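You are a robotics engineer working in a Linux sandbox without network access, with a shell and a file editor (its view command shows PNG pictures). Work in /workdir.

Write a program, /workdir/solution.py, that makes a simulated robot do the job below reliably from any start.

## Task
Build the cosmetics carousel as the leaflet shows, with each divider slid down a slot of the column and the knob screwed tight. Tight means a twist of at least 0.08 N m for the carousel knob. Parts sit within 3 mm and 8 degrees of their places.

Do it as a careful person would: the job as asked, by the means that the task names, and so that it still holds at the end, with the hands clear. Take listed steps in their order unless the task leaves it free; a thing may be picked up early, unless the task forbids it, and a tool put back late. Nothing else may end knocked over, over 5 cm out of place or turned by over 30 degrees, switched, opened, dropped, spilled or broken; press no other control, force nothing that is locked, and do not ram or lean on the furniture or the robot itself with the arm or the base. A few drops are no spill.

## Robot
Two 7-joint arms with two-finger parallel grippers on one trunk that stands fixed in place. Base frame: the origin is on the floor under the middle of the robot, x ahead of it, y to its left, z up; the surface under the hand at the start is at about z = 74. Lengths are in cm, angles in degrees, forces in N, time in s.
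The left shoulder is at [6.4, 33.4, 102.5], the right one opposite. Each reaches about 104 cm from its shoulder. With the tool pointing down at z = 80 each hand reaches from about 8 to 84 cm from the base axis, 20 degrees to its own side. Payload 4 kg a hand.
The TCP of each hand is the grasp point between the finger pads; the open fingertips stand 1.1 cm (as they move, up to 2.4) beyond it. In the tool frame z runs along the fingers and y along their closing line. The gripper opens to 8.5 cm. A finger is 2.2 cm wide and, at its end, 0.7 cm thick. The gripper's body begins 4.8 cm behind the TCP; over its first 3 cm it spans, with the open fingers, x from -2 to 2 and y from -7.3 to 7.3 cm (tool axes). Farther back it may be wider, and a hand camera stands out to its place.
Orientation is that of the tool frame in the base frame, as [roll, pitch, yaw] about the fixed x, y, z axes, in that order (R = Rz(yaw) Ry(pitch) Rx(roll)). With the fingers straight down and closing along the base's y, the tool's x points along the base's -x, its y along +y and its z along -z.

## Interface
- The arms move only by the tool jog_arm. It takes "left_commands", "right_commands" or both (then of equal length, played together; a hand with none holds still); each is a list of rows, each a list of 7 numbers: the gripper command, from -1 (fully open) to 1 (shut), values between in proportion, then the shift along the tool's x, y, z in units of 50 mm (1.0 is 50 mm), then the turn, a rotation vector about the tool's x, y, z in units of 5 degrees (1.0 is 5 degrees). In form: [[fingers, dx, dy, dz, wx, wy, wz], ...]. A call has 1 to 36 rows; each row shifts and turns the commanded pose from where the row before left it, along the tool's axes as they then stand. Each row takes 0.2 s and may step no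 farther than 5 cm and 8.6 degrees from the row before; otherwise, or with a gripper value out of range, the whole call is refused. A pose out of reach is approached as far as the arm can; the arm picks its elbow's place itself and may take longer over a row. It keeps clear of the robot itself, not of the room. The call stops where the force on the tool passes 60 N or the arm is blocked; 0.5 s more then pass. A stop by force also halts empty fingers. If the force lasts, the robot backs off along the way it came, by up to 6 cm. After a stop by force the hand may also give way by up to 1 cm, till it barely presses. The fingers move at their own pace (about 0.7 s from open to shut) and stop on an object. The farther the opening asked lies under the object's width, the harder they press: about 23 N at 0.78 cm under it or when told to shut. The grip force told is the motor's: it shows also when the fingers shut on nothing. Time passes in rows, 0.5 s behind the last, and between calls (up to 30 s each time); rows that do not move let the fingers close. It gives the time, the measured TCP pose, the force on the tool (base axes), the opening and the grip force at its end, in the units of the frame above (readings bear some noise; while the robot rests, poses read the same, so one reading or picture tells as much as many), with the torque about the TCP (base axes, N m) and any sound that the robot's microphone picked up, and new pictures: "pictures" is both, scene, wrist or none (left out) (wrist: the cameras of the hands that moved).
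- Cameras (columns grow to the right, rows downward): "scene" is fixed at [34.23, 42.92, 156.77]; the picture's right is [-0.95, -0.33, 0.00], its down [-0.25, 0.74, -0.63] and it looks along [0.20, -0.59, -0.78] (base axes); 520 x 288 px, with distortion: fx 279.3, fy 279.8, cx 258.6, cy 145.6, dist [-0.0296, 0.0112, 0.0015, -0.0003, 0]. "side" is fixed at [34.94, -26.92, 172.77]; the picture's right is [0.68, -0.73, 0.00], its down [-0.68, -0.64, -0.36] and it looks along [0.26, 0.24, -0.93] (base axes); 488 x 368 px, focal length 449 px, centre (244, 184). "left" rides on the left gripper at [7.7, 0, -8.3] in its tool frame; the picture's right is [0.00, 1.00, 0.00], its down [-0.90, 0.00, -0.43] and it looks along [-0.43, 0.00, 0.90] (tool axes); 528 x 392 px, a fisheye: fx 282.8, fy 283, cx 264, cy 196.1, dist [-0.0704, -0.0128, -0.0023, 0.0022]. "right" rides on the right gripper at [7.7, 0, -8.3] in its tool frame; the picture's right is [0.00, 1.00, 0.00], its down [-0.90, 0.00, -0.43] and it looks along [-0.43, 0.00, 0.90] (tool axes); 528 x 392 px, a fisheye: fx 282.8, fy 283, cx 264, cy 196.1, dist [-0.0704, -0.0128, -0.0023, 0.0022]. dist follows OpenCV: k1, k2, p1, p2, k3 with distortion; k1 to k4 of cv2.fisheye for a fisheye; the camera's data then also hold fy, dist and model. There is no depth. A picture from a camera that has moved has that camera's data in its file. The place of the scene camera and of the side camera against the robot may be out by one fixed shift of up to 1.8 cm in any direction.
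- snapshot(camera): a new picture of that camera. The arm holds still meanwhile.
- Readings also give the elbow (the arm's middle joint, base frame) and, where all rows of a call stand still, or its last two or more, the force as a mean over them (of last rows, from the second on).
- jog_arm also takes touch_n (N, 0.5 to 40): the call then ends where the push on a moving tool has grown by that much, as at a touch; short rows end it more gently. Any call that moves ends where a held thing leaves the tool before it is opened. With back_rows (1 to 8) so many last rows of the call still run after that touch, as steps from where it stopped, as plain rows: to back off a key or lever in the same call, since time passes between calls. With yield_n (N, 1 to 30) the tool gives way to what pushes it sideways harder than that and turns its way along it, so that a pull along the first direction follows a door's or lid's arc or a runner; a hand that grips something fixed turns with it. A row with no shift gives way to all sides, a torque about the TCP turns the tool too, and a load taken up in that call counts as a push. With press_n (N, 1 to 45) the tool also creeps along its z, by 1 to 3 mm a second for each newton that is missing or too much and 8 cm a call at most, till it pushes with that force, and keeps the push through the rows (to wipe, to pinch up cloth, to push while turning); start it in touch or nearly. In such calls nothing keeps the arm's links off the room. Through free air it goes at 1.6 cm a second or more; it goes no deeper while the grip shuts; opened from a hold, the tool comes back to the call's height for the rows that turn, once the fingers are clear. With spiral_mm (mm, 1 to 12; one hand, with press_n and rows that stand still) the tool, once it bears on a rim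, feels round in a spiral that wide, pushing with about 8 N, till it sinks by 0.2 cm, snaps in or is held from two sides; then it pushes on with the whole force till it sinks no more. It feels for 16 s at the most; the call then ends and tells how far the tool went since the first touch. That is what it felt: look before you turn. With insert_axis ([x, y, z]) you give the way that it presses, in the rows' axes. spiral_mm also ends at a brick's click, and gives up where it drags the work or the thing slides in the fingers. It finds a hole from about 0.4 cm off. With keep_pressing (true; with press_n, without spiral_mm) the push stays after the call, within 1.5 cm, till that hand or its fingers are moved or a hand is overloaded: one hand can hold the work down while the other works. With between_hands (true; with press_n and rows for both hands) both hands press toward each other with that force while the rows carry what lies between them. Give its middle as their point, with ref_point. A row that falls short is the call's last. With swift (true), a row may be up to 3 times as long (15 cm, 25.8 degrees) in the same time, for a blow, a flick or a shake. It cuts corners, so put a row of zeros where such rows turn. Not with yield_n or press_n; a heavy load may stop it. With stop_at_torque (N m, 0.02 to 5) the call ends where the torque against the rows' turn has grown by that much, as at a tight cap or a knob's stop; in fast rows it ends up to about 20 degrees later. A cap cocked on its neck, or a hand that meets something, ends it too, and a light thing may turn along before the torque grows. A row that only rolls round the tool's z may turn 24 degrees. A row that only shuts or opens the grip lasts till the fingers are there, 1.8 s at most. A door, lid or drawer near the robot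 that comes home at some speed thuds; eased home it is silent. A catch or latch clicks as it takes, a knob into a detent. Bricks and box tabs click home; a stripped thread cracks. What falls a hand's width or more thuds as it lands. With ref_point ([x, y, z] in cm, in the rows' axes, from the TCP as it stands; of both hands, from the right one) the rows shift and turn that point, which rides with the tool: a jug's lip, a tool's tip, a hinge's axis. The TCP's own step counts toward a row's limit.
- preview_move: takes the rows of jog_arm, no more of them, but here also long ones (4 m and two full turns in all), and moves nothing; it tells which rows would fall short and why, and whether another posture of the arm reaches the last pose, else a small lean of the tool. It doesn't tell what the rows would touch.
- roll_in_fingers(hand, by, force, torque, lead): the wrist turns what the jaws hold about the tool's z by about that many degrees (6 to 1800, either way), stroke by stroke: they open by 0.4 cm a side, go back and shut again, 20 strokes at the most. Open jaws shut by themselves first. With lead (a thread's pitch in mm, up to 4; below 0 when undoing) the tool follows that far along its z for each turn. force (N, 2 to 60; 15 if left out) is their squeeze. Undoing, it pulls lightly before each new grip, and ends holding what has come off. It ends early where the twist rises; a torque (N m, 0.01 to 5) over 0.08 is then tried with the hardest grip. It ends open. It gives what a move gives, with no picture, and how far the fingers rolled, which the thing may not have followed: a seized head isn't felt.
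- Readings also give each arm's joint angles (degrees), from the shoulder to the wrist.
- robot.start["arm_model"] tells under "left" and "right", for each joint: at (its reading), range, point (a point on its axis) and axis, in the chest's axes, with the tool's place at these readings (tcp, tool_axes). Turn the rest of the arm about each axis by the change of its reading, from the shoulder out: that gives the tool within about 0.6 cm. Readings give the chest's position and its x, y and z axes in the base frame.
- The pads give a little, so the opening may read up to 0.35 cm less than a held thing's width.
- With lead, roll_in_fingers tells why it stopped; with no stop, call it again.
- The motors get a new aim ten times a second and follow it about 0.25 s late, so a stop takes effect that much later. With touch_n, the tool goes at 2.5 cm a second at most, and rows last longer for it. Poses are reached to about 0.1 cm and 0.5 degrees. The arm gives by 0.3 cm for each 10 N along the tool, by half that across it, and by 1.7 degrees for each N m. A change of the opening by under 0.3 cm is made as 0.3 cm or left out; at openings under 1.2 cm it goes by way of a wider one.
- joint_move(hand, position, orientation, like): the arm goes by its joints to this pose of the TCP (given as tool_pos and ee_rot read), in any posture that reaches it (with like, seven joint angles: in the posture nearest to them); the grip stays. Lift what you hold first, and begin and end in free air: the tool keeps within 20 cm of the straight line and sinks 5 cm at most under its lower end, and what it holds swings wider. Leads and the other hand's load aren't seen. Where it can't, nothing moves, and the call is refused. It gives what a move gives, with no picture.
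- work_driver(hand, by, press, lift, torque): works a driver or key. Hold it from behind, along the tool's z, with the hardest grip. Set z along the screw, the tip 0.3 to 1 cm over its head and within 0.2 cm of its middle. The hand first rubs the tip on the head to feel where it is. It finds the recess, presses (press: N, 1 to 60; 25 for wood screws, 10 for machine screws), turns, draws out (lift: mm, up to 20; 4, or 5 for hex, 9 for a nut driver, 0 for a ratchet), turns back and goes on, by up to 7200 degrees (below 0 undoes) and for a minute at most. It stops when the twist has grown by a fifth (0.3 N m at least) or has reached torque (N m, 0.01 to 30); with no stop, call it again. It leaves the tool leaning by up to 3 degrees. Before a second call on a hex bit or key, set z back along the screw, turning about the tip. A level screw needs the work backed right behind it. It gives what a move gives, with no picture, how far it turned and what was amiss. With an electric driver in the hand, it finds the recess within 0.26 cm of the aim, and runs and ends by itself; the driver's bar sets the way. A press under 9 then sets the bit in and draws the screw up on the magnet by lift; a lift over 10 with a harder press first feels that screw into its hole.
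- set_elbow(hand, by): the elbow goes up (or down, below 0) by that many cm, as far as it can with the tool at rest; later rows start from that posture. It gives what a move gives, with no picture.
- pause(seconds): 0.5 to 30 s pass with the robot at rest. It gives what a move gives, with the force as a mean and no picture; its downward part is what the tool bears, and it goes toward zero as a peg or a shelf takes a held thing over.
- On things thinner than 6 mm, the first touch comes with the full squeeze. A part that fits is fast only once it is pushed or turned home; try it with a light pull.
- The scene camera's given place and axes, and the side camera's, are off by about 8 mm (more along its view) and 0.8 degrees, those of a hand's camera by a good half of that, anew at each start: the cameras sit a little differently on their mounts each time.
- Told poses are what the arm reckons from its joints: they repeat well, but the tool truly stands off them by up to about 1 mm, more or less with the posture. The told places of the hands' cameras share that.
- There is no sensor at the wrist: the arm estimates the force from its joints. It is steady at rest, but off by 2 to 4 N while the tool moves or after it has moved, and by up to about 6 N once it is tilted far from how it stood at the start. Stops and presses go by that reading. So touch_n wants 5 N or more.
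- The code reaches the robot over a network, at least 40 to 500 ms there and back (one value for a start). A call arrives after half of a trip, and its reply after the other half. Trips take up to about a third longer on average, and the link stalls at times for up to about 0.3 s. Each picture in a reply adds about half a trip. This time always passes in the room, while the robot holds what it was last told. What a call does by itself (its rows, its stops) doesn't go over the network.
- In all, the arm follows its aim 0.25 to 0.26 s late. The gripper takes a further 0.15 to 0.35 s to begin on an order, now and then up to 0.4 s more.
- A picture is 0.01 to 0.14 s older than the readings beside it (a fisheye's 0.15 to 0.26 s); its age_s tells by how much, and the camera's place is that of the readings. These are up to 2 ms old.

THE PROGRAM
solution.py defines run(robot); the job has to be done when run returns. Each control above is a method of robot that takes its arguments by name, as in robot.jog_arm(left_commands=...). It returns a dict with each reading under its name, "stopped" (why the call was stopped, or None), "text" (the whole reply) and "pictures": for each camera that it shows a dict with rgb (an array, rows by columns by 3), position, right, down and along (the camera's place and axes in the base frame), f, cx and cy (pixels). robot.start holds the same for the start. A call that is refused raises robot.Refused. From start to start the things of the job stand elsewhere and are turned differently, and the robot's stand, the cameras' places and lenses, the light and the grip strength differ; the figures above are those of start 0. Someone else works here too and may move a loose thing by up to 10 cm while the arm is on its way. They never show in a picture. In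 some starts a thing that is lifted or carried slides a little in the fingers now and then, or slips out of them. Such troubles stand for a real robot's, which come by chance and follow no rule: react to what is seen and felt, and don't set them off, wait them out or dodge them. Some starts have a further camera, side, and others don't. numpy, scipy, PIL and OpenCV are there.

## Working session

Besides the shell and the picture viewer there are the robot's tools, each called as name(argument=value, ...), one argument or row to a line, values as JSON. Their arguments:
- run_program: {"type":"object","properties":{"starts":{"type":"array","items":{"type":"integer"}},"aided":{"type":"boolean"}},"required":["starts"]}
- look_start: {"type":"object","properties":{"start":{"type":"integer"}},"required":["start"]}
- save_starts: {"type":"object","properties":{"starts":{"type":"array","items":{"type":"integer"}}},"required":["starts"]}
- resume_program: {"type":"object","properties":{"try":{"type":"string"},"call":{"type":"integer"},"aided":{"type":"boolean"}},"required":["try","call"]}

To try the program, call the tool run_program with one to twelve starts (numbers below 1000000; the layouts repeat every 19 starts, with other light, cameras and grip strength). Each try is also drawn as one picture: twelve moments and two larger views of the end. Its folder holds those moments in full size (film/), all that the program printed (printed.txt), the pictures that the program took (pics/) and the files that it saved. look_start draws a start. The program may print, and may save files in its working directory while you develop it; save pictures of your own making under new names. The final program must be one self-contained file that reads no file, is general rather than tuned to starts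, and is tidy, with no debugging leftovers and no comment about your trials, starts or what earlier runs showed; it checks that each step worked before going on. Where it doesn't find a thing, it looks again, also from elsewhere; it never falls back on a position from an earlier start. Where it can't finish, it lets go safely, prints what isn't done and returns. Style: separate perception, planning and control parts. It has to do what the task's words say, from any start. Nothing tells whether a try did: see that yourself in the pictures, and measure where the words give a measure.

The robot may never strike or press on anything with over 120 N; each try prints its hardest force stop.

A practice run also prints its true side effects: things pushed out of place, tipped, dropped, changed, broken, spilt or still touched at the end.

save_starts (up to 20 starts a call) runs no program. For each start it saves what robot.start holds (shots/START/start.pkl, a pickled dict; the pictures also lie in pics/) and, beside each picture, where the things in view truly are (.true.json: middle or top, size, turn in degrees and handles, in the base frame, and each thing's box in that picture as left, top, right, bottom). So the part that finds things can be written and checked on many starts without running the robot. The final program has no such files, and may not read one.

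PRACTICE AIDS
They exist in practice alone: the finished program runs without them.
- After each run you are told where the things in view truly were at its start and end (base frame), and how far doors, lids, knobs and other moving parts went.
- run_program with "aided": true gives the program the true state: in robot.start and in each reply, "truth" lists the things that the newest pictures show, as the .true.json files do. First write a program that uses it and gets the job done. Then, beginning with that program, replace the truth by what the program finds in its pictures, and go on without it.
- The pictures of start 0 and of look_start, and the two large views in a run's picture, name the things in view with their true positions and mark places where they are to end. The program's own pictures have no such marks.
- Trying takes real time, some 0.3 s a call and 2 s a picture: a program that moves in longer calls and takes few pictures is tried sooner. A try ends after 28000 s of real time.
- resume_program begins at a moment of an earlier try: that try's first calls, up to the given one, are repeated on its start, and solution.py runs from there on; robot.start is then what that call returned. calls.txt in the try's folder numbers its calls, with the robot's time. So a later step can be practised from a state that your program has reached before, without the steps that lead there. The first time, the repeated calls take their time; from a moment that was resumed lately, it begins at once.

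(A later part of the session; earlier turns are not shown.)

```bash
cd /workdir; cat src/26_scene.py src/30_reach.py
```

```text
class Cloth:
    """The room that cloth takes beside the board: from where the views agree on a cloth's colour
    at the table, upward as far as they don't show anything else."""

    def __init__(self, views, board):
        self.low, self.cell = np.array([20.0, -90.0, board.position[2] + 1.0]), 1.5
        volume = Volume(views, self.low, self.low + (94, 180, 46), self.cell)
        (blue, shown), (pink, _) = volume.tally("blue"), volume.tally("pink")
        taken = np.maximum(blue, pink) >= 0.55 * shown - 0.1
        beside = np.abs((volume.points[:, :, 0] - board.position) @ board.pose[:3, 1]) > BOARD.half[1]
        taken[:, :, 0] = ndimage.binary_opening(taken[:, :, 0] & (shown[:, :, 0] > 1.5) & beside)
        taken = np.logical_and.accumulate(taken, axis=2)
        self.field = (ndimage.distance_transform_edt(~taken) - 0.6) * self.cell if taken.any() else 99.0 + taken

    def distance(self, points):
        cells = np.moveaxis((points - self.low) / self.cell, -1, 0)
        return ndimage.map_coordinates(self.field, cells, order=1, mode="nearest")


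class Scene:
    """What is known of the things on the table. A part that is held or lost isn't among them."""

    def __init__(self):
        self.things, self.scenery, self.built = {}, [], []
        self.table, self.survey_views = TABLE_GUESS, []

    def others(self, *names):
        return [thing for thing in self.things.values() if thing.name not in names]

    def distance(self, points, ignore=(), most=4.0):
        """How far points are from the nearest surface, up to a limit."""
        gaps = np.minimum(points[:, 2] - self.table, most)
        for cloth in self.scenery[1:]:
            gaps = np.minimum(gaps, cloth.distance(points))
        low, high = points.min(0) - most, points.max(0) + most
        for thing in self.others(*ignore):
            if np.linalg.norm(thing.position - np.clip(thing.position, low, high)) < thing.shape.radius:
                local = (points - thing.position) @ thing.pose[:3, :3]
                near = np.flatnonzero(np.all(np.abs(local) < thing.shape.half + most, axis=1))
                gaps[near] = np.minimum(gaps[near], thing.shape.distance(local[near]))
        return gaps

    def floor(self, point, ignore=()):
        """The height of the first surface under a point."""
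        heights = np.arange(max(point[2], self.table), self.table - 0.1, -0.05)
        solid = self.distance(point * [1, 1, 0] + heights[:, None] * UP, ignore) <= 0
        return float(heights[solid.argmax()])

    def find_setting(self, views):
        """Finds the board, the leaflet and the cloth. Returns whether the board was seen."""
        volume = Volume(views, (28, -66, self.table + 0.4), (112, 66, self.table + 2), 0.75)
        for name, shape in (("board", BOARD), ("leaflet", LEAFLET)):
            others = self.others(name)
            thing, _ = pursue(name, shape, volume.guesses(shape, [self.table], others, 6), views, others)
            if thing:
                self.things[name] = thing
        if "board" not in self.things:
            return False
        board = self.things["board"]
        board.pose = pose([*board.position[:2], self.table + BOARD.half[2]], spin(bearing_of(board.pose[:3, 0])))
        self.scenery = [self.things.get("leaflet", board), Cloth(views, board)]
        self.survey_views = views
        return True

    def find_parts(self, names, views):
        """Searches all round the board for parts, the large ones first."""
        volume = self.volume(views, self.things["board"].position - (3, 0, 0), (36, 56), 0.75)
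        for name in sorted(names, key=lambda name: -PARTS[name][0].radius + 9 * (name == "column")):
            thing = self.search(name, volume)
            if thing and thing.shape is DIVIDER and not self.built and abs(thing.axis[2]) > 0.98:
                foot = pose(thing.position - (DIVIDER.half[2] - 0.9) * UP, spin(bearing_of(thing.pose[:3, 0])))
                self.things[f"holder of {name}"] = Thing(f"holder of {name}", HOLDER, foot)

    def volume(self, views, middle, half, cell):
        low, high = middle[:2] - half, middle[:2] + half
        top = max(self.floors(middle, max(half))) + 9.5
        return Volume(views, (*low, self.table + 0.3), (*high, top), cell, self.scenery)

    def floors(self, middle, reach):
        """The heights at which a loose part may rest near a point: the table or board, or the carousel."""
        tops = [self.table + height for name, height in FLOORS.items() if name in self.built]
        near = tops and np.linalg.norm((self.things["foot"].position - middle)[:2]) < reach + 8
        return [self.table + 0.6] + (tops[-2:] if near else [])

    def search(self, name, volume, hints=()):
        """Looks for a part in a volume and notes it if it is there."""
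        shape, others = PARTS[name][0], self.others(name)
        middle = volume.points.mean((0, 1, 2))
        guesses = volume.guesses(shape, self.floors(middle, middle[1] - volume.low[1]), others, 6)
        guesses = [place for place in guesses if self.upholds(Thing(name, shape, place))]
        return self.note(*pursue(name, shape, [*hints, *guesses], volume.views, others))

    def upholds(self, thing):
        """Whether there is something for a thing to rest on."""
        return self.distance(thing.skin(), [thing.name]).min() < 1.6

    def note(self, thing, score):
        if score > LIKELY and self.upholds(thing):
            if angle_between(thing.axis, UP) < 2.5:
                thing.pose[:3, :3] = turn_onto(thing.axis, UP) @ thing.pose[:3, :3]
            self.things[thing.name] = thing
            return thing
        return None

    def refind(self, name, views):
        """Finds a part anew in close views, where it was or near by. It is forgotten if it's gone."""
        old = self.things.pop(name)
        thing, score = identify(name, old.shape, [old.pose], views, self.others())
        if score > SURE and old.shape is not KNOB:
            return self.note(thing, score)
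        return self.search(name, self.volume(views, old.position, (15, 15), 0.5), [old.pose])

    def bare(self, points):
        """From 0 to 1 for points at table height: did the survey show bare table there?"""
        return np.max([lookup(view.clear() * view.likeness("table"), view.project(points))
                       for view in self.survey_views], axis=0)

    def seats(self, name):
        """The poses that a part may take in the carousel."""
        shape, height = PARTS[name]
        if "foot" not in self.things:
            return SPINS[:0]
        middle = at_height(pose(self.things["foot"].position), self.table + height)
        if shape is not DIVIDER:
            return middle @ (SPINS if shape.round else SPINS[::6])
        slots = middle @ pose(rotation=self.things["column"].pose[:3, :3]) @ SPINS[::6] @ pose([-SLOT_RADIUS, 0, 0])
        filled = [self.things[other].pose for other in self.built if other in DIVIDERS]
        return np.array([slot for slot in slots if all(level_gap(slot, other) > 2 for other in filled)])

    def seat_of(self, name):
        """The seat in which a part is known to lie, or None."""
        if name not in self.things:
            return None
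        place = self.things[name].pose
        seats = [seat for seat in self.seats(name) if agrees(place, seat, 0.4, 0.3, 6)]
        return max(seats, key=lambda seat: seat[:3, 0] @ place[:3, 0], default=None)

    def on_rod(self, thing):
        """Whether a part stands upright round the rod."""
        return "foot" in self.built and agrees(thing.pose, self.things["foot"].pose, 0.5, 10, 15)

    def shows(self, name, seat, views):
        """Whether the views show a part at a seat, and rather there than stuck above it."""
        doubt, supports = [0.05, 0.05, 0.01, 0.1, 0.1, 1.5], []
        for rise in (0, 0.6, 1.2, 2, 3):
            thing, support = fit(Thing(name, PARTS[name][0], raised(seat, rise)), views, doubt, self.others(name), 6)
            supports.append(support if level_gap(thing.pose, seat) < 0.45 else 0.0)
        return supports[0] > max(LIKELY, max(supports[1:]) - 0.03)

    def move_carousel(self, motion):
        for name in self.built:
            self.things[name] = self.things[name].moved(motion @ self.things[name].pose)

    def find_rod(self, views):
        """Corrects the carousel's place by the tip of its rod. Returns whether that was seen."""
        tip = Thing("rod", ROD_TIP, raised(self.things["foot"].pose, FOOT.half[2] - ROD_TIP.half[2]))
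        doubt, others = np.array([0.2, 0.2, 0.015, 0.1, 0.1, 0.1]), self.others("foot")
        found, support = fit(scan(tip, views, doubt, others)[0], views, doubt, others, prior=tip.pose)
        if support > 2 * LIKELY:
            self.move_carousel(pose((found.position - tip.position) * [1, 1, 0]))
        return support > 2 * LIKELY

    def find_body(self, views):
        """Looks round about for the carousel's topmost large part. Returns whether it was seen."""
        guide = self.things[[name for name in self.built if name in GUIDES][-1]]
        reach, others = np.array([15, 15, guide.shape.half[2]]), self.others(*self.built)
        volume = Volume(views, guide.position - reach, guide.position + reach, 0.5, self.scenery)
        guesses = [place for place in volume.guesses(guide.shape, [volume.low[2]], others, 6) if place[2, 2] > 0.99]
        thing, score = pursue(guide.name, guide.shape, [guide.pose, *guesses], views, others)
        if score > LIKELY:
            self.move_carousel(pose((thing.position - guide.position) * [1, 1, 0]))
        return score > LIKELY

    def find_turn(self, views):
        """Corrects how far the column, with the dividers in it, has turned about the rod."""
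        middle = pose(self.things["foot"].position)
        parts = [self.things[name] for name in self.built if not self.things[name].shape.round]
        for half, step, blur in ((44, 2, 2), (3, 0.5, 0)) if parts else ():
            motions = middle @ np.array([pose(rotation=spin(a)) for a in spread(half, step)]) @ inverse(middle)
            score = -1e-3 * np.abs(spread(half, step))
            for view, name in itertools.product(views, (part.name for part in parts)):
                points, tangents = self.things[name].visible_edges(view, self.others(name))
                score += view.backing(motions @ self.things[name].pose, points, tangents, blur)
            self.move_carousel(motions[score.argmax()])

    def find_carousel(self, views):
        """Finds the carousel anew. Returns whether it was seen."""
        if not self.find_rod(views):
            if not self.find_body(views):
                return False
            self.find_rod(views)
        self.find_turn(views)
        return True


def agrees(a, b, gap, rise, tilt):
    """Whether two poses of a thing agree in level place, in height and in the line of their axes."""
    upright = abs(a[:3, 2] @ b[:3, 2]) > np.cos(np.radians(tilt))
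    return level_gap(a, b) < gap and abs(a[2, 3] - b[2, 3]) < rise and upright


def explained(thing, view, others):
    """How many separate spots of edge, beside its own colour, a thing explains in a view, less
    those that it lacks."""
    points, tangents = thing.visible_edges(view, others)
    if len(points) < 8:
        return 0.0
    marks = Marks(view, thing.pose, points, tangents, 2.5)
    crowd = (np.linalg.norm(marks.pixels - marks.pixels[:, None], axis=2) < 2.5).sum(1)
    sides = marks.pixels + np.array([[[3]], [[-3]]]) * marks.normals
    coloured = 0.4 + 0.6 * lookup(view.likeness(thing.shape.colour), sides).max(0)
    return float(np.sum((marks.misses(thing.pose, 1.5)[1] * coloured - CHANCE) / crowd))


def find_in_hand(held, view, others):
    """Fits a held thing, given in the tool's frame. The jaws fix it along their closing line, but
    it may have slid between them, most likely downward, or swung about the pads."""
    others = [other.moved(inverse(view.tool) @ other.pose) for other in others]
    down = unit(-view.tool[2, :3] * [1, 0, 1])
    across, pivot, view = np.cross(Y, down), apply(inverse(held.pose), PADS), view.in_tool_frame()

    def oddness(places):
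        slide = places[..., :3, :3] @ pivot + places[..., :3, 3] - PADS
        angle = np.degrees(np.arccos(np.clip(places[..., :3, 2] @ held.axis, -1, 1)))
        fall = slide @ down
        return (np.log1p(np.square(fall / np.where(fall > 0, 0.5, 0.2)))
                + 1.7 * np.log1p(np.square(slide @ across / 0.15)) + 1.7 * np.log1p(np.square(angle / 2.5)))

    slides, rough = grid(np.arange(-1.2, 3.4, 0.15), spread(0.9, 0.15)) @ [down, across], []
    for angle in (*spread(6, 1.5), *range(-45, -8, 3), *range(9, 46, 3)):
        swung = held.moved(pose(PADS, turn(angle * Y)) @ pose(-PADS) @ held.pose)
        places = shifted(np.tile(swung.pose, (len(slides), 1, 1)), slides)
        points, tangents = swung.moved(shifted(swung.pose, 0.5 * down)).visible_edges(view, others, 400)
        score = 60 * view.backing(places, points, tangents, 2) / (len(points) + 30) - oddness(places)
        rough.append((score.max(), places[score.argmax()]))
    starts = [shifted(held.pose, fall * down) for fall in (0, 0.3, 0.6, 0.9, 1.2)]
    starts += [place for _, place in sorted(rough, key=lambda entry: -entry[0])[:5]]
    doubt = np.diag([0, 0.03, 0, 0.4, 0.75, 0.4])
    doubt[:3, [0, 2, 4]] = np.c_[0.04 * across, 0.2 * down, np.radians(np.cross(0.75 * Y, held.position - PADS))]
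    fits = [fit(held.moved(place), [view], doubt, others)[0] for place in starts]
    return max(fits, key=lambda thing: explained(thing, view, others) - oddness(thing.pose))


# ==================================================================================================
# Planning
# ==================================================================================================


class Reach:
    """What one arm can do, reckoned with its elbow up."""

    def __init__(self, side, start):
        joints = np.array(start["arm_model"][side]["point"], float)
        chest = pose(start["chest position"], np.array(start["chest axes"], float).T)
        self.shoulder = apply(chest, joints[1])
        self.upper, self.fore = (np.linalg.norm(joints[i + 2] - joints[i]) for i in (1, 3))

    def to_wrist(self, tool):
        return tool[..., :3, 3] - TOOL_LENGTH * tool[..., :3, 2] - self.shoulder

    def azimuth(self, tool):
        return bearing_of(self.to_wrist(tool))

    def posture(self, tool):
        """For tool poses: the reach that is left, and in degrees the upper arm's lean from upright
        and the wrist's bend and twist."""
        way = self.to_wrist(tool)
        length = np.linalg.norm(way, axis=-1)
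        rise = np.arcsin(way[..., 2] / length)
        upper, fore = (np.arccos(np.clip((a * a + length ** 2 - b * b) / (2 * a * length), -1, 1))
                       for a, b in ((self.upper, self.fore), (self.fore, self.upper)))
        forearm = unit(way * [1, 1, 0]) * np.cos(rise - fore)[..., None] + UP * np.sin(rise - fore)[..., None]
        x, y, z = (np.sum(forearm * tool[..., :3, axis], -1) for axis in range(3))
        angles = np.degrees([np.pi / 2 - rise - upper, np.arccos(z), np.arctan2(y, x)])
        return self.upper + self.fore - length, *angles

    def strain(self, tool):
        """A cost for tool poses that grows toward the arm's limits and is infinite beyond them."""
        spare, lean, bend, twist = self.posture(tool)
        across = -np.sign(self.shoulder[1]) * self.azimuth(tool)
        cost = (np.maximum(5 - spare, 0) ** 2 / 4 + np.maximum(14 - lean, 0) ** 2 / 30 + (twist / 130) ** 4
                + np.maximum(bend - 90, 0) ** 2 / 100 + np.maximum(30 - bend, 0) ** 2 / 100
                + np.maximum(across - 56, 0) ** 2 / 100)
        within = (spare > 1.0) & (spare < 45) & (lean > 0) & (bend < 110) & (np.abs(twist) < 158) & (across < 75)
        return np.where(within, cost, np.inf)

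    def sweep(self, start, azimuth, waypoints, step, turn_step=8.0):
        """The tool poses, one for each row, that lead through the waypoints, easing at each. The
        hand turns the way that keeps its twist in range; azimuth is that of the start, unwrapped."""
        poses, place, angles = [], start[:3, 3], np.r_[azimuth, facing_angles(start[:3, :3])[1:]]
        for waypoint in waypoints:
            goal = facing_angles(waypoint[:3, :3])
            near = angles[0] if abs(wrap(goal[0] - angles[0])) < 12 else self.azimuth(waypoint)
            goal[0] = near + wrap(goal[0] - near)
            shift, change = waypoint[:3, 3] - place, goal - angles
            rows = max(np.linalg.norm(shift) / step, (np.hypot(*change[:2]) + abs(change[2])) / turn_step)
            shares = np.ones(int(rows) + (2 if rows > 1 else 1))
            shares[[0, -1]] = 0.5
            for share in np.cumsum(shares) / shares.sum():
                poses.append(pose(place + share * shift, facing(*(angles + share * change))))
            place, angles = waypoint[:3, 3], goal
        return poses
```

```bash
cd /workdir; cat src/32_plan.py src/40_control.py
```

```text
# How a shape is pinched, in its own frame: the point between the pads, the closing line, the width
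# there, the least height of the finger tips, and from how far over its seat it is let go.
Pinch = collections.namedtuple("Pinch", "anchor axis width floor drop")
# Where a part is to go: its possible poses with a cost for each, how far above them it sets out,
# and whether that is its seat in the carousel.
Goal = collections.namedtuple("Goal", "places costs rise final")
# A grip: the arm, its tool pose, the part's pose in the tool frame, the pinch and the goal it serves.
Plan = collections.namedtuple("Plan", "arm tool hold pinch goal")

FLIP = pose(rotation=turn([180, 0, 0]))
PINCHES = {
    FOOT: [Pinch((0, 0, 5.2), Y, 0.8, -9, 0.0)],
    BEARING: [Pinch((0, 0, 0), Y, 5.1, -0.55, 0.3)],
    LARGE_DISH: [Pinch((8.33, 0, 0), sign * X, 0.3, -0.5, 0.15) for sign in (1, -1)],
    COLUMN: [Pinch((0, 0, 3.2), Y, 3.6, -9, 0.1), Pinch((0, 0, 1.0), Y, 3.6, -9, 0.2)],
    DIVIDER: [Pinch((0.5, 0, 3.15), sign * Y, 0.4, -9, 0.1) for sign in (1, -1)]
    + [Pinch((0, 0, 3.6), sign * X, 6.8, -9, 4.4) for sign in (1, -1)],
    SMALL_DISH: [Pinch((5.05, 0, 0), sign * X, 0.3, -0.17, 0.15) for sign in (1, -1)],
    WASHER: [Pinch((0, 0, 0), Y, 2.7, -0.4, 0.35)],
    KNOB: [Pinch((0, 0, 0.6), Y, 2.8, -9, 0.25)],
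}
# The turns that lay a shape on its side, about the line along which it is then pinched.
LYING = {COLUMN: 90 * Y, KNOB: 90 * Y, DIVIDER: 90 * X}
LEANS = (-45, -36, -25, -12, 0, 12, 24, 35, 45, 55, 63)
PAD_HALF = 1.1


def opening_for(pinch):
    return min(pinch.width + 2.2, OPEN)


def equivalents(thing):
    """The poses of a thing that look alike."""
    if thing.shape.round:
        tipped = spin(bearing_of(thing.axis)) @ turn([0, angle_between(thing.axis, UP), 0])
        return pose(thing.position, tipped) @ SPINS
    spins = SPINS[::6] if thing.shape is COLUMN else SPINS[:1]
    return thing.pose @ np.concatenate([spins, spins @ FLIP])


def alike(a, b, gap=3.0, angle=25.0):
    """Whether tool poses lie near one another."""
    cosine = (np.sum(a[..., :3, :3] * b[:3, :3], (-1, -2)) - 1) / 2
    return (np.linalg.norm(a[..., :3, 3] - b[:3, 3], axis=-1) < gap) & (cosine > np.cos(np.radians(angle)))


def slant(tools):
    """A cost for tool poses that lean, most of all sideways or with the camera low."""
    x, y, z = np.degrees(np.arcsin(np.clip(np.moveaxis(tools[..., 2, :3], -1, 0), -1, 1)))
    return np.where(x > 0, x / 55, x / 30) ** 2 + (y / 12) ** 2 + np.maximum(z + 25, 0) ** 2 / 30


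class Planner:
    """Chooses grips, places and ways that the arms can reach and that keep clear of the scene."""

    def __init__(self, scene, arms):
        self.scene, self.arms, self.failed = scene, arms, []

    def room(self, tool, width, held=None, ignore=()):
        """The least gap that the hand, and what it holds, keep to the scene."""
        points, margins = hand_skin(round(width * 5) / 5)
        gap = (self.scene.distance(apply(tool, points), ignore) - margins).min()
        if held:
            gap = min(gap, self.scene.distance(apply(tool, held.skin()), ignore).min())
        return float(gap)

    def effort(self, arm, tools, rise):
        """The cost of working at tool poses, and up to some height over them."""
        cost = slant(tools) + (arm.reach.strain(tools) + arm.reach.strain(raised(tools, rise))) / 2
        return cost + sum(3.0 * alike(tools, tool) for tool in self.failed)

    def grasps(self, thing):
        """Yields the pinches of a thing, each with a pose of the thing and tool poses that make it."""
        ground = self.scene.floor(thing.position, [thing.name]) + 0.06
        for place, pinch in itertools.product(equivalents(thing), PINCHES[thing.shape]):
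            closing, anchor = place[:3, :3] @ pinch.axis, apply(place, np.array(pinch.anchor, float))
            if abs(closing[2]) > 0.6:
                continue
            down = unit(closing[2] * closing - UP)
            upright = np.column_stack([np.cross(closing, down), closing, down])
            floor = max(ground, anchor[2] + pinch.floor - pinch.anchor[2])
            tools = []
            for lean in LEANS:
                rotation = upright @ turn([0, lean, 0])
                lowest = anchor[2] - np.abs(rotation[2]) @ (PAD_HALF, pinch.width / 2 + 0.72, PAD_HALF)
                focus = anchor + max(floor - lowest, 0) / down[2] * down
                tools.append(pose(focus - (finger_tip(pinch.width) - PAD_HALF) * rotation[:, 2], rotation))
            yield pinch, place, np.array(tools)

    def ends(self, arm, hold, pinch, goal):
        """The tool poses that put a held thing at a goal's places, and their costs."""
        drop = pinch.drop if goal.final else min(pinch.drop, 0.25)
        tools = raised(goal.places @ inverse(hold), drop)
        return tools, self.effort(arm, tools, goal.rise) + goal.costs + drop

    def best_end(self, name, pinch, tools, costs):
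        """Index and cost of the cheapest end pose at which the hand has room to hold and to let go."""
        for index in np.argsort(costs)[:12]:
            widths = (pinch.width, opening_for(pinch))
            if costs[index] < np.inf and all(self.room(tools[index], w, ignore=[name]) > -0.1 for w in widths):
                return index, costs[index]
        return None, np.inf

    def crowding(self, name, tool, pinch):
        """A cost for the lack of room round a grasp; infinite where the hand would touch."""
        opening = opening_for(pinch)
        if self.room(tool, opening) < -0.03 or self.room(tool, pinch.width, ignore=[name]) < -0.03:
            return np.inf
        least = min(self.room(raised(tool, rise), opening) for rise in (0.6, 2.5, 5))
        return 6 * max(0.6 - least, 0) if least > 0 else np.inf

    def transfer(self, thing, goal, limit, earlier=None):
        """The best way to pick a thing up so that the same grip also sets it at the goal, or None
        if all cost more than the limit. An earlier plan is kept unless another is clearly better."""
        options = []
        for (pinch, place, tools), arm in itertools.product(self.grasps(thing), self.arms):
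            costs = 0.5 * self.effort(arm, tools, 6) + 0.005 * level_gap(arm.pose, place)
            if earlier and arm is earlier.arm:
                costs -= alike(tools, earlier.tool)
            for tool, cost in zip(tools[costs < limit], costs[costs < limit]):
                hold = inverse(tool) @ place
                if thing.shape is KNOB and goal.final and angle_between(-hold[:3, 2], UP) > 3:
                    continue
                ends = self.ends(arm, hold, pinch, goal)
                options.append((cost + ends[1].min(), cost, Plan(arm, tool, hold, pinch, goal), ends))
        best, least = None, limit
        for bound, cost, plan, ends in sorted(options, key=lambda option: option[0]):
            if bound >= least:
                break
            cost += self.crowding(thing.name, plan.tool, plan.pinch)
            if cost < least:
                cost += self.best_end(thing.name, plan.pinch, *ends)[1]
                best, least = (plan, cost) if cost < least else (best, least)
        return best

    def free_spot(self, name, wish, radius):
        """The place on the bare table in front of the board, near the wished one, with room round it."""
        front = self.scene.things["board"].position[0] - BOARD.half[0]
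        spots = grid(np.arange(front - 18, front - 3, 1.5), spread(42, 1.5), [self.scene.table])
        costs = 0.1 * np.linalg.norm(spots[:, :2] - wish, axis=1)
        for thing in self.scene.others(name):
            gaps = thing.distance(spots + min(thing.position[2] - self.scene.table, 3) * UP)
            costs += np.maximum(radius - 5 * (thing.shape is BOARD) - gaps, 0) ** 2 / 8
        for offset in (np.zeros(3), *(0.5 * radius * heading(angle) for angle in range(0, 360, 60))):
            costs += 1 - self.scene.bare(spots + offset)
        return spots[costs.argmin()]

    def free_places(self, name, height):
        """Poses of any heading over the free table: in the middle for the foot, else to either side."""
        shape = PARTS[name][0]
        wishes = [((46, 0), 15)] if shape is FOOT else [((54, y), shape.half[0] + 10) for y in (-24, 24)]
        return np.concatenate([pose(self.free_spot(name, *wish) + height * UP) @ SPINS for wish in wishes])

    def detour(self, name, places):
        """A cost for carrying a part far, the farther the more."""
        thing = self.scene.things.get(name)
        return 0.01 * np.linalg.norm(places[:, :3, 3] - thing.position, axis=1) if thing else 0.0

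    def standing(self, name):
        """The goal of setting a part upright on the free table."""
        places = self.free_places(name, PARTS[name][0].half[2])
        return Goal(places, self.detour(name, places), 4.0, False)

    def lying(self, name):
        """The goal of laying a part on the free table, turned so that it can be stood up from there."""
        shape = PARTS[name][0]
        tipped = [pose(rotation=turn(sign * LYING[shape])) for sign in (1, -1)]
        spots = self.free_places(name, np.abs(tipped[0][2, :3]) @ shape.half)
        places, costs = np.concatenate([spots @ tip for tip in tipped]), []
        for place in places:
            ways = bearing_of(-place[:3, 2]) + np.array([0] if shape is KNOB else [0, 180])
            tools = np.array([pose(place[:3, 3] + 2 * UP, facing(way + back, lean))
                              for way in ways for back, lean in ((0, 55), (180, -36))])
            efforts = np.min([self.effort(arm, tools, 6) for arm in self.arms], axis=0)
            costs.append(min([20.0] + [effort for tool, effort in zip(tools, efforts)
                                       if effort < 20 and self.room(tool, 5, ignore=[name]) > 0]))
        return Goal(places, np.array(costs) + self.detour(name, places), 4.0, False)

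    def as_held(self, arm):
        """The goal of setting a part on the free table in the way that it hangs in the hand."""
        hanging = pose(rotation=(arm.pose @ arm.held.pose)[:3, :3])
        places = self.free_places(arm.held.name, -apply(hanging, arm.held.shape.skin)[:, 2].min()) @ hanging
        return Goal(places, 0.01 * np.linalg.norm(places[:, :3, 3] - arm.pose[:3, 3], axis=1), 4.0, False)

    def seated(self, name):
        """The goal of setting a part in its seat, from over the rod's tip or the column's top."""
        shape, height = PARTS[name]
        entry = PARTS["column"][1] + COLUMN.half[2] if shape is DIVIDER else 2 * FOOT.half[2]
        return Goal(self.scene.seats(name), 0.0, entry - height + shape.half[2], True)

    def next_move(self, name, earlier=None, regrips=0):
        """Plans a part's way to its seat; if no grip serves well for that, to a better rest. The
        more often the part was set down already, the more awkward a grip is accepted."""
        thing = self.scene.things[name]
        goals = [self.seated] * (name != "foot") + [self.standing] * (name not in DIVIDERS)
        goals = [functools.lru_cache(goal) for goal in goals + [self.lying] * (thing.shape in LYING)]
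        usual = 6 + 3 * regrips + 5 * (name in DIVIDERS)
        for limit, goal in itertools.product((usual, usual + 5, 40), goals):
            plan = self.transfer(thing, goal(name), limit, earlier)
            if plan:
                return plan
        return None

    def peeks(self, arm, tool):
        """Two tool poses over a given one from which to look at what lies under the hand."""
        inward = unit((arm.reach.shoulder - tool[:3, 3]) * [1, 1, 0])
        across = unit(tool[:3, 1] * [1, 1, 0]) * (1 if tool[:3, 1] @ inward > 0 else -1)
        for rise, shift in ((11, 5 * across), (11, -5 * across), (11, 4 * across + 4 * inward), (8, 4 * inward)):
            high = shifted(raised(tool, rise), shift)
            if arm.reach.strain(high) < 8 and self.room(high, arm.opening) > 1:
                return [high, raised(tool, 5)]
        return [raised(tool, 7), raised(tool, 4.5)]

    def overlook(self, point):
        """An arm and a tool pose that show the table round a point from above, or None."""
        tools = np.array([pose([*(point - back * heading(azimuth))[:2], self.scene.table + height], facing(azimuth, lean))
                          for azimuth in range(-90, 91, 30) for height in (21, 26)
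                          for lean, back in ((0, 0), (20, 6), (35, 13))])
        costs = [(cost + 0.02 * level_gap(arm.pose, tools[index]), index, arm)
                 for arm in self.arms if not arm.held for index, cost in enumerate(self.effort(arm, tools, 0))]
        for cost, index, arm in sorted(costs, key=lambda entry: entry[0]):
            if cost < 10 and self.room(tools[index], OPEN) > 2:
                return arm, tools[index]
        return None

    def sights(self, arm, tool, points):
        """Two tool poses, level with a given one, from which the camera sees points past the hand
        and its load, from different sides; the one nearer to the given pose comes last."""
        view = arm.camera.foresee(tool, arm.width).holding(arm.held)
        shifts = grid(spread(15, 1.5), spread(15, 1.5), [0])
        seeming = (points - shifts[:, None]).reshape(-1, 3)
        seen = view.in_frame(view.project(seeming), 30) & ~view.behind_hand(seeming, 0.3)
        rays = points.mean(0) - shifts - view.eye
        tools = shifted(np.tile(tool, (len(shifts), 1, 1)), shifts)
        costs = (30 * (1 - seen.reshape(len(shifts), -1).mean(1)) + np.linalg.norm(rays, axis=1)
                 + 0.5 * np.linalg.norm(shifts, axis=1) + arm.reach.strain(tools))
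        chosen = []
        for index in np.argsort(costs)[:200]:
            apart = all(angle_between(rays[index], rays[other]) > 22 for other in chosen)
            if len(chosen) < 2 and apart and self.room(tools[index], arm.width, arm.held) > 0.5:
                chosen.append(index)
        return list(tools[chosen[::-1]]) or [tool]

    def way_out(self, arm, least):
        """The lowest tool pose straight over the present one at which the hand and its load are free."""
        tools = [raised(arm.pose, rise) for rise in np.arange(least, 17, 0.5)]
        return next((tool for tool in tools if self.room(tool, arm.width, arm.held) > 0.8), tools[-1])

    def rest(self, arm):
        """A tool pose to the arm's own side that leaves the table to the other arm."""
        side = np.sign(arm.reach.shoulder[1])
        tools = [pose([x, side * y, self.scene.table + z], facing(0))
                 for x, y, z in ((44, 50, 27), (36, 62, 27), (46, 48, 36), (46, 38, 27))]
        return max(tools, key=lambda tool: min(self.room(tool, OPEN), 2.5))

    def ways(self, arm, goal):
        """Yields lists of waypoints to a tool pose: straight, then over ever greater heights."""
        def pulled_in(tool):
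            inward = unit((arm.reach.shoulder - tool[:3, 3]) * [1, 1, 0])
            choices = [shifted(tool, pull * inward) for pull in (0, 3, 6, 10, 15, -5, -10)]
            return next((choice for choice in choices if arm.reach.strain(choice) < 4), tool)

        yield [goal]
        start = arm.pose
        for rise in (0, 2, 4, 7, 10, 14, 18, 23):
            height = max(start[2, 3], goal[2, 3]) + rise
            first, last = (pulled_in(at_height(end, height)) for end in (start, goal))
            yield [first, last, goal]
            upright = [pulled_in(pose(end[:3, 3], facing(facing_angles(end[:3, :3])[0]))) for end in (first, last)]
            yield [first, *upright, last, goal]
            middle = (first[:3, 3] + last[:3, 3]) / 2 - arm.reach.shoulder
            easy = pose(arm.reach.shoulder + 48 * unit(middle * [1, 1, 0]), facing(bearing_of(middle)))
            yield [first, at_height(easy, height), last, goal]

    def route(self, arm, goal):
        """Waypoints to a tool pose, in reach and clear of the scene, or None."""
        width = arm.width if arm.held else max(arm.width, arm.opening)
        ends = [(end, self.room(end, width, arm.held)) for end in (arm.pose, goal)]
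        best, least = None, 1.5
        for way in self.ways(arm, goal):
            way = [b for a, b in zip([arm.pose, *way], way) if b is goal or not alike(a, b, 0.3, 1)]
            tools = np.array(arm.sweep(way, 2.0, 6.0))
            if np.isinf(arm.reach.strain(tools[2:])).any():
                continue
            lack = 0.0
            for tool in tools:
                wanted = min(2.0, *(gap + 0.15 * level_gap(tool, end) for end, gap in ends))
                gap = self.room(tool, width, arm.held)
                lack = max(lack, (wanted - gap) * (1 if gap > 0.3 else 5))
                if lack >= least:
                    break
            if lack < 0.15:
                return way
            best, least = (way, lack) if lack < least else (best, least)
        return best


# ==================================================================================================
# Control
# ==================================================================================================


TOUCH = 7.0
TIGHT = 0.15
THREAD_PITCH = 1.25


class Trouble(Exception):
    """A step didn't go as planned; it may be tried again."""


class OutOfReach(Trouble):
    """An arm couldn't take up a pose."""

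    def __init__(self, arm, how):
        super().__init__(f"the {arm.side} arm {how} a pose")
        self.arm = arm


class BadGrip(Trouble):
    """A part is held in a way that doesn't serve."""


class Link:
    """The robot, and its latest readings."""

    def __init__(self, robot):
        self.robot, self.readings = robot, robot.start

    def call(self, control, **arguments):
        """Runs a control and returns why it was stopped, or None."""
        try:
            self.readings = getattr(self.robot, control)(**arguments)
        except self.robot.Refused as refusal:
            raise Trouble(f"{control} was refused: {refusal}") from refusal
        return self.readings["stopped"]

    def jog(self, rows, **options):
        """Plays the rows of one or both hands, given by side, in calls of the allowed length."""
        count = max(map(len, rows.values()))
        rows = {side: some + [some[-1][:1] + [0.0] * 6] * (count - len(some)) for side, some in rows.items()}
        for first in range(0, count, 36):
            commands = {f"{side}_commands": some[first:first + 36] for side, some in rows.items()}
            stopped = self.call("jog_arm", **commands, **options)
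            if stopped:
                return stopped
        return None


class Arm:
    """One arm with its gripper and its camera."""

    def __init__(self, link, side):
        self.link, self.side = link, side
        self.reach = Reach(side, link.readings)
        self.opening, self.held, self.plan = OPEN, None, None
        self.camera = Camera(link.readings["pictures"][side], self.pose)

    def reading(self, name):
        return self.link.readings[f"{self.side}_{name}"]

    @property
    def pose(self):
        rotation = Rotation.from_euler("xyz", self.reading("ee_rot"), degrees=True)
        return pose(self.reading("tool_pos"), rotation.as_matrix())

    @property
    def width(self):
        return float(np.clip(self.reading("grip_width"), 0, OPEN))

    @property
    def azimuth(self):
        """The hand's azimuth, unwrapped by the last joint's angle."""
        twist = self.reading("joint angles")[6] * (-1 if self.side == "left" else 1)
        rough = self.reach.azimuth(self.pose) + twist
        return rough + wrap(facing_angles(self.pose[:3, :3])[0] - rough)

    def sweep(self, waypoints, step=4.5, turn_step=8.0):
        return self.reach.sweep(self.pose, self.azimuth, waypoints, step, turn_step)

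    def rows(self, poses):
        fingers, rows = 1 - 2 * self.opening / OPEN, []
        for before, after in zip([self.pose, *poses], poses):
            step = inverse(before) @ after
            rows.append([float(v) for v in (fingers, *step[:3, 3] / 5, *turn_vector(step[:3, :3]) / 5)])
        return rows

    def rows_through(self, waypoints, step=4.5):
        """Rows that lead through the waypoints and let the arm come to rest at the last."""
        return self.rows(self.sweep(waypoints, step) + [waypoints[-1]] * 2)

    def move(self, *waypoints, step=4.5, **options):
        """Moves through the waypoints and returns why the move was stopped, or None."""
        return self.link.jog({self.side: self.rows_through(waypoints, step)}, **options)

    def go(self, *waypoints, step=4.5):
        """Moves through free air, and makes sure that the hand has arrived with its load."""
        stopped = self.move(*waypoints, step=step)
        if self.held and not self.grips():
            raise Trouble(f"the {self.held.name} slipped out of the fingers")
        if stopped:
            raise Trouble(f"a move was stopped: {stopped}")
        if not alike(self.pose, waypoints[-1], 0.6, 3):
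            raise OutOfReach(self, "fell short of")

    def lower(self, *waypoints, step=0.5, touch=TOUCH):
        """Goes down through the waypoints, or until it touches something. Returns the height that is left."""
        for _ in range(4):
            before = self.pose[2, 3]
            ahead = [waypoint for waypoint in waypoints[:-1] if waypoint[2, 3] < before]
            stopped = self.move(*ahead, waypoints[-1], step=step, touch_n=touch)
            left, bears = self.pose[2, 3] - waypoints[-1][2, 3], self.reading("force")[2] > touch - 2
            if not stopped or bears or left < 0.2 or before - self.pose[2, 3] < 0.15:
                break
        return left

    def grip(self, opening):
        self.opening = opening
        self.link.jog({self.side: self.rows([self.pose])})

    def grips(self):
        """Whether the jaws are as far apart as the planned pinch has it."""
        width = self.plan.pinch.width
        return max(width - 0.45, 0.1) < self.width < width + 0.45

    def feel_for_hole(self):
        """Lets what the hand holds feel its way down into a hole that it has just missed."""
        down = [float(part) for part in -self.pose[2, :3]]
        self.link.jog({self.side: self.rows([self.pose] * 3)}, press_n=8, spiral_mm=3, insert_axis=down)

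    def roll(self, angle, torque):
        """Turns what the jaws hold along a thread. Returns whether the twist rose to the torque."""
        stopped = self.link.call("roll_in_fingers", hand=self.side, by=angle, force=15, torque=torque,
                                 lead=float(np.copysign(THREAD_PITCH, angle)))
        return "torque" in (stopped or "")

    def unscrew(self):
        """Undoes the nut between the jaws until they hold it free of its thread."""
        for _ in range(5):
            self.roll(-900, 3 * TIGHT)
            if self.grips():
                return
        raise Trouble("the knob doesn't come off its thread")

    def raise_elbow(self):
        with contextlib.suppress(Trouble):
            self.link.call("set_elbow", hand=self.side, by=15)

    def wound_up(self):
        """Whether the joints have strayed far from the posture that the plans reckon with."""
        joints = self.reading("joint angles")
        return joints[1] < 0 or max(abs(joints[2]), abs(joints[4])) > 110

    def unwind(self, tool):
        angles = Rotation.from_matrix(tool[:3, :3]).as_euler("xyz", degrees=True)
        self.link.call("joint_move", hand=self.side, position=tool[:3, 3].tolist(), orientation=angles.tolist(),
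                       like=[0, 25, 0, 80, 0, 75, 0])

    def shot(self):
        return self.link.robot.snapshot(camera=self.side)["pictures"][self.side], self.pose

    def look(self):
        return self.camera.view(*self.shot(), self.width)
```

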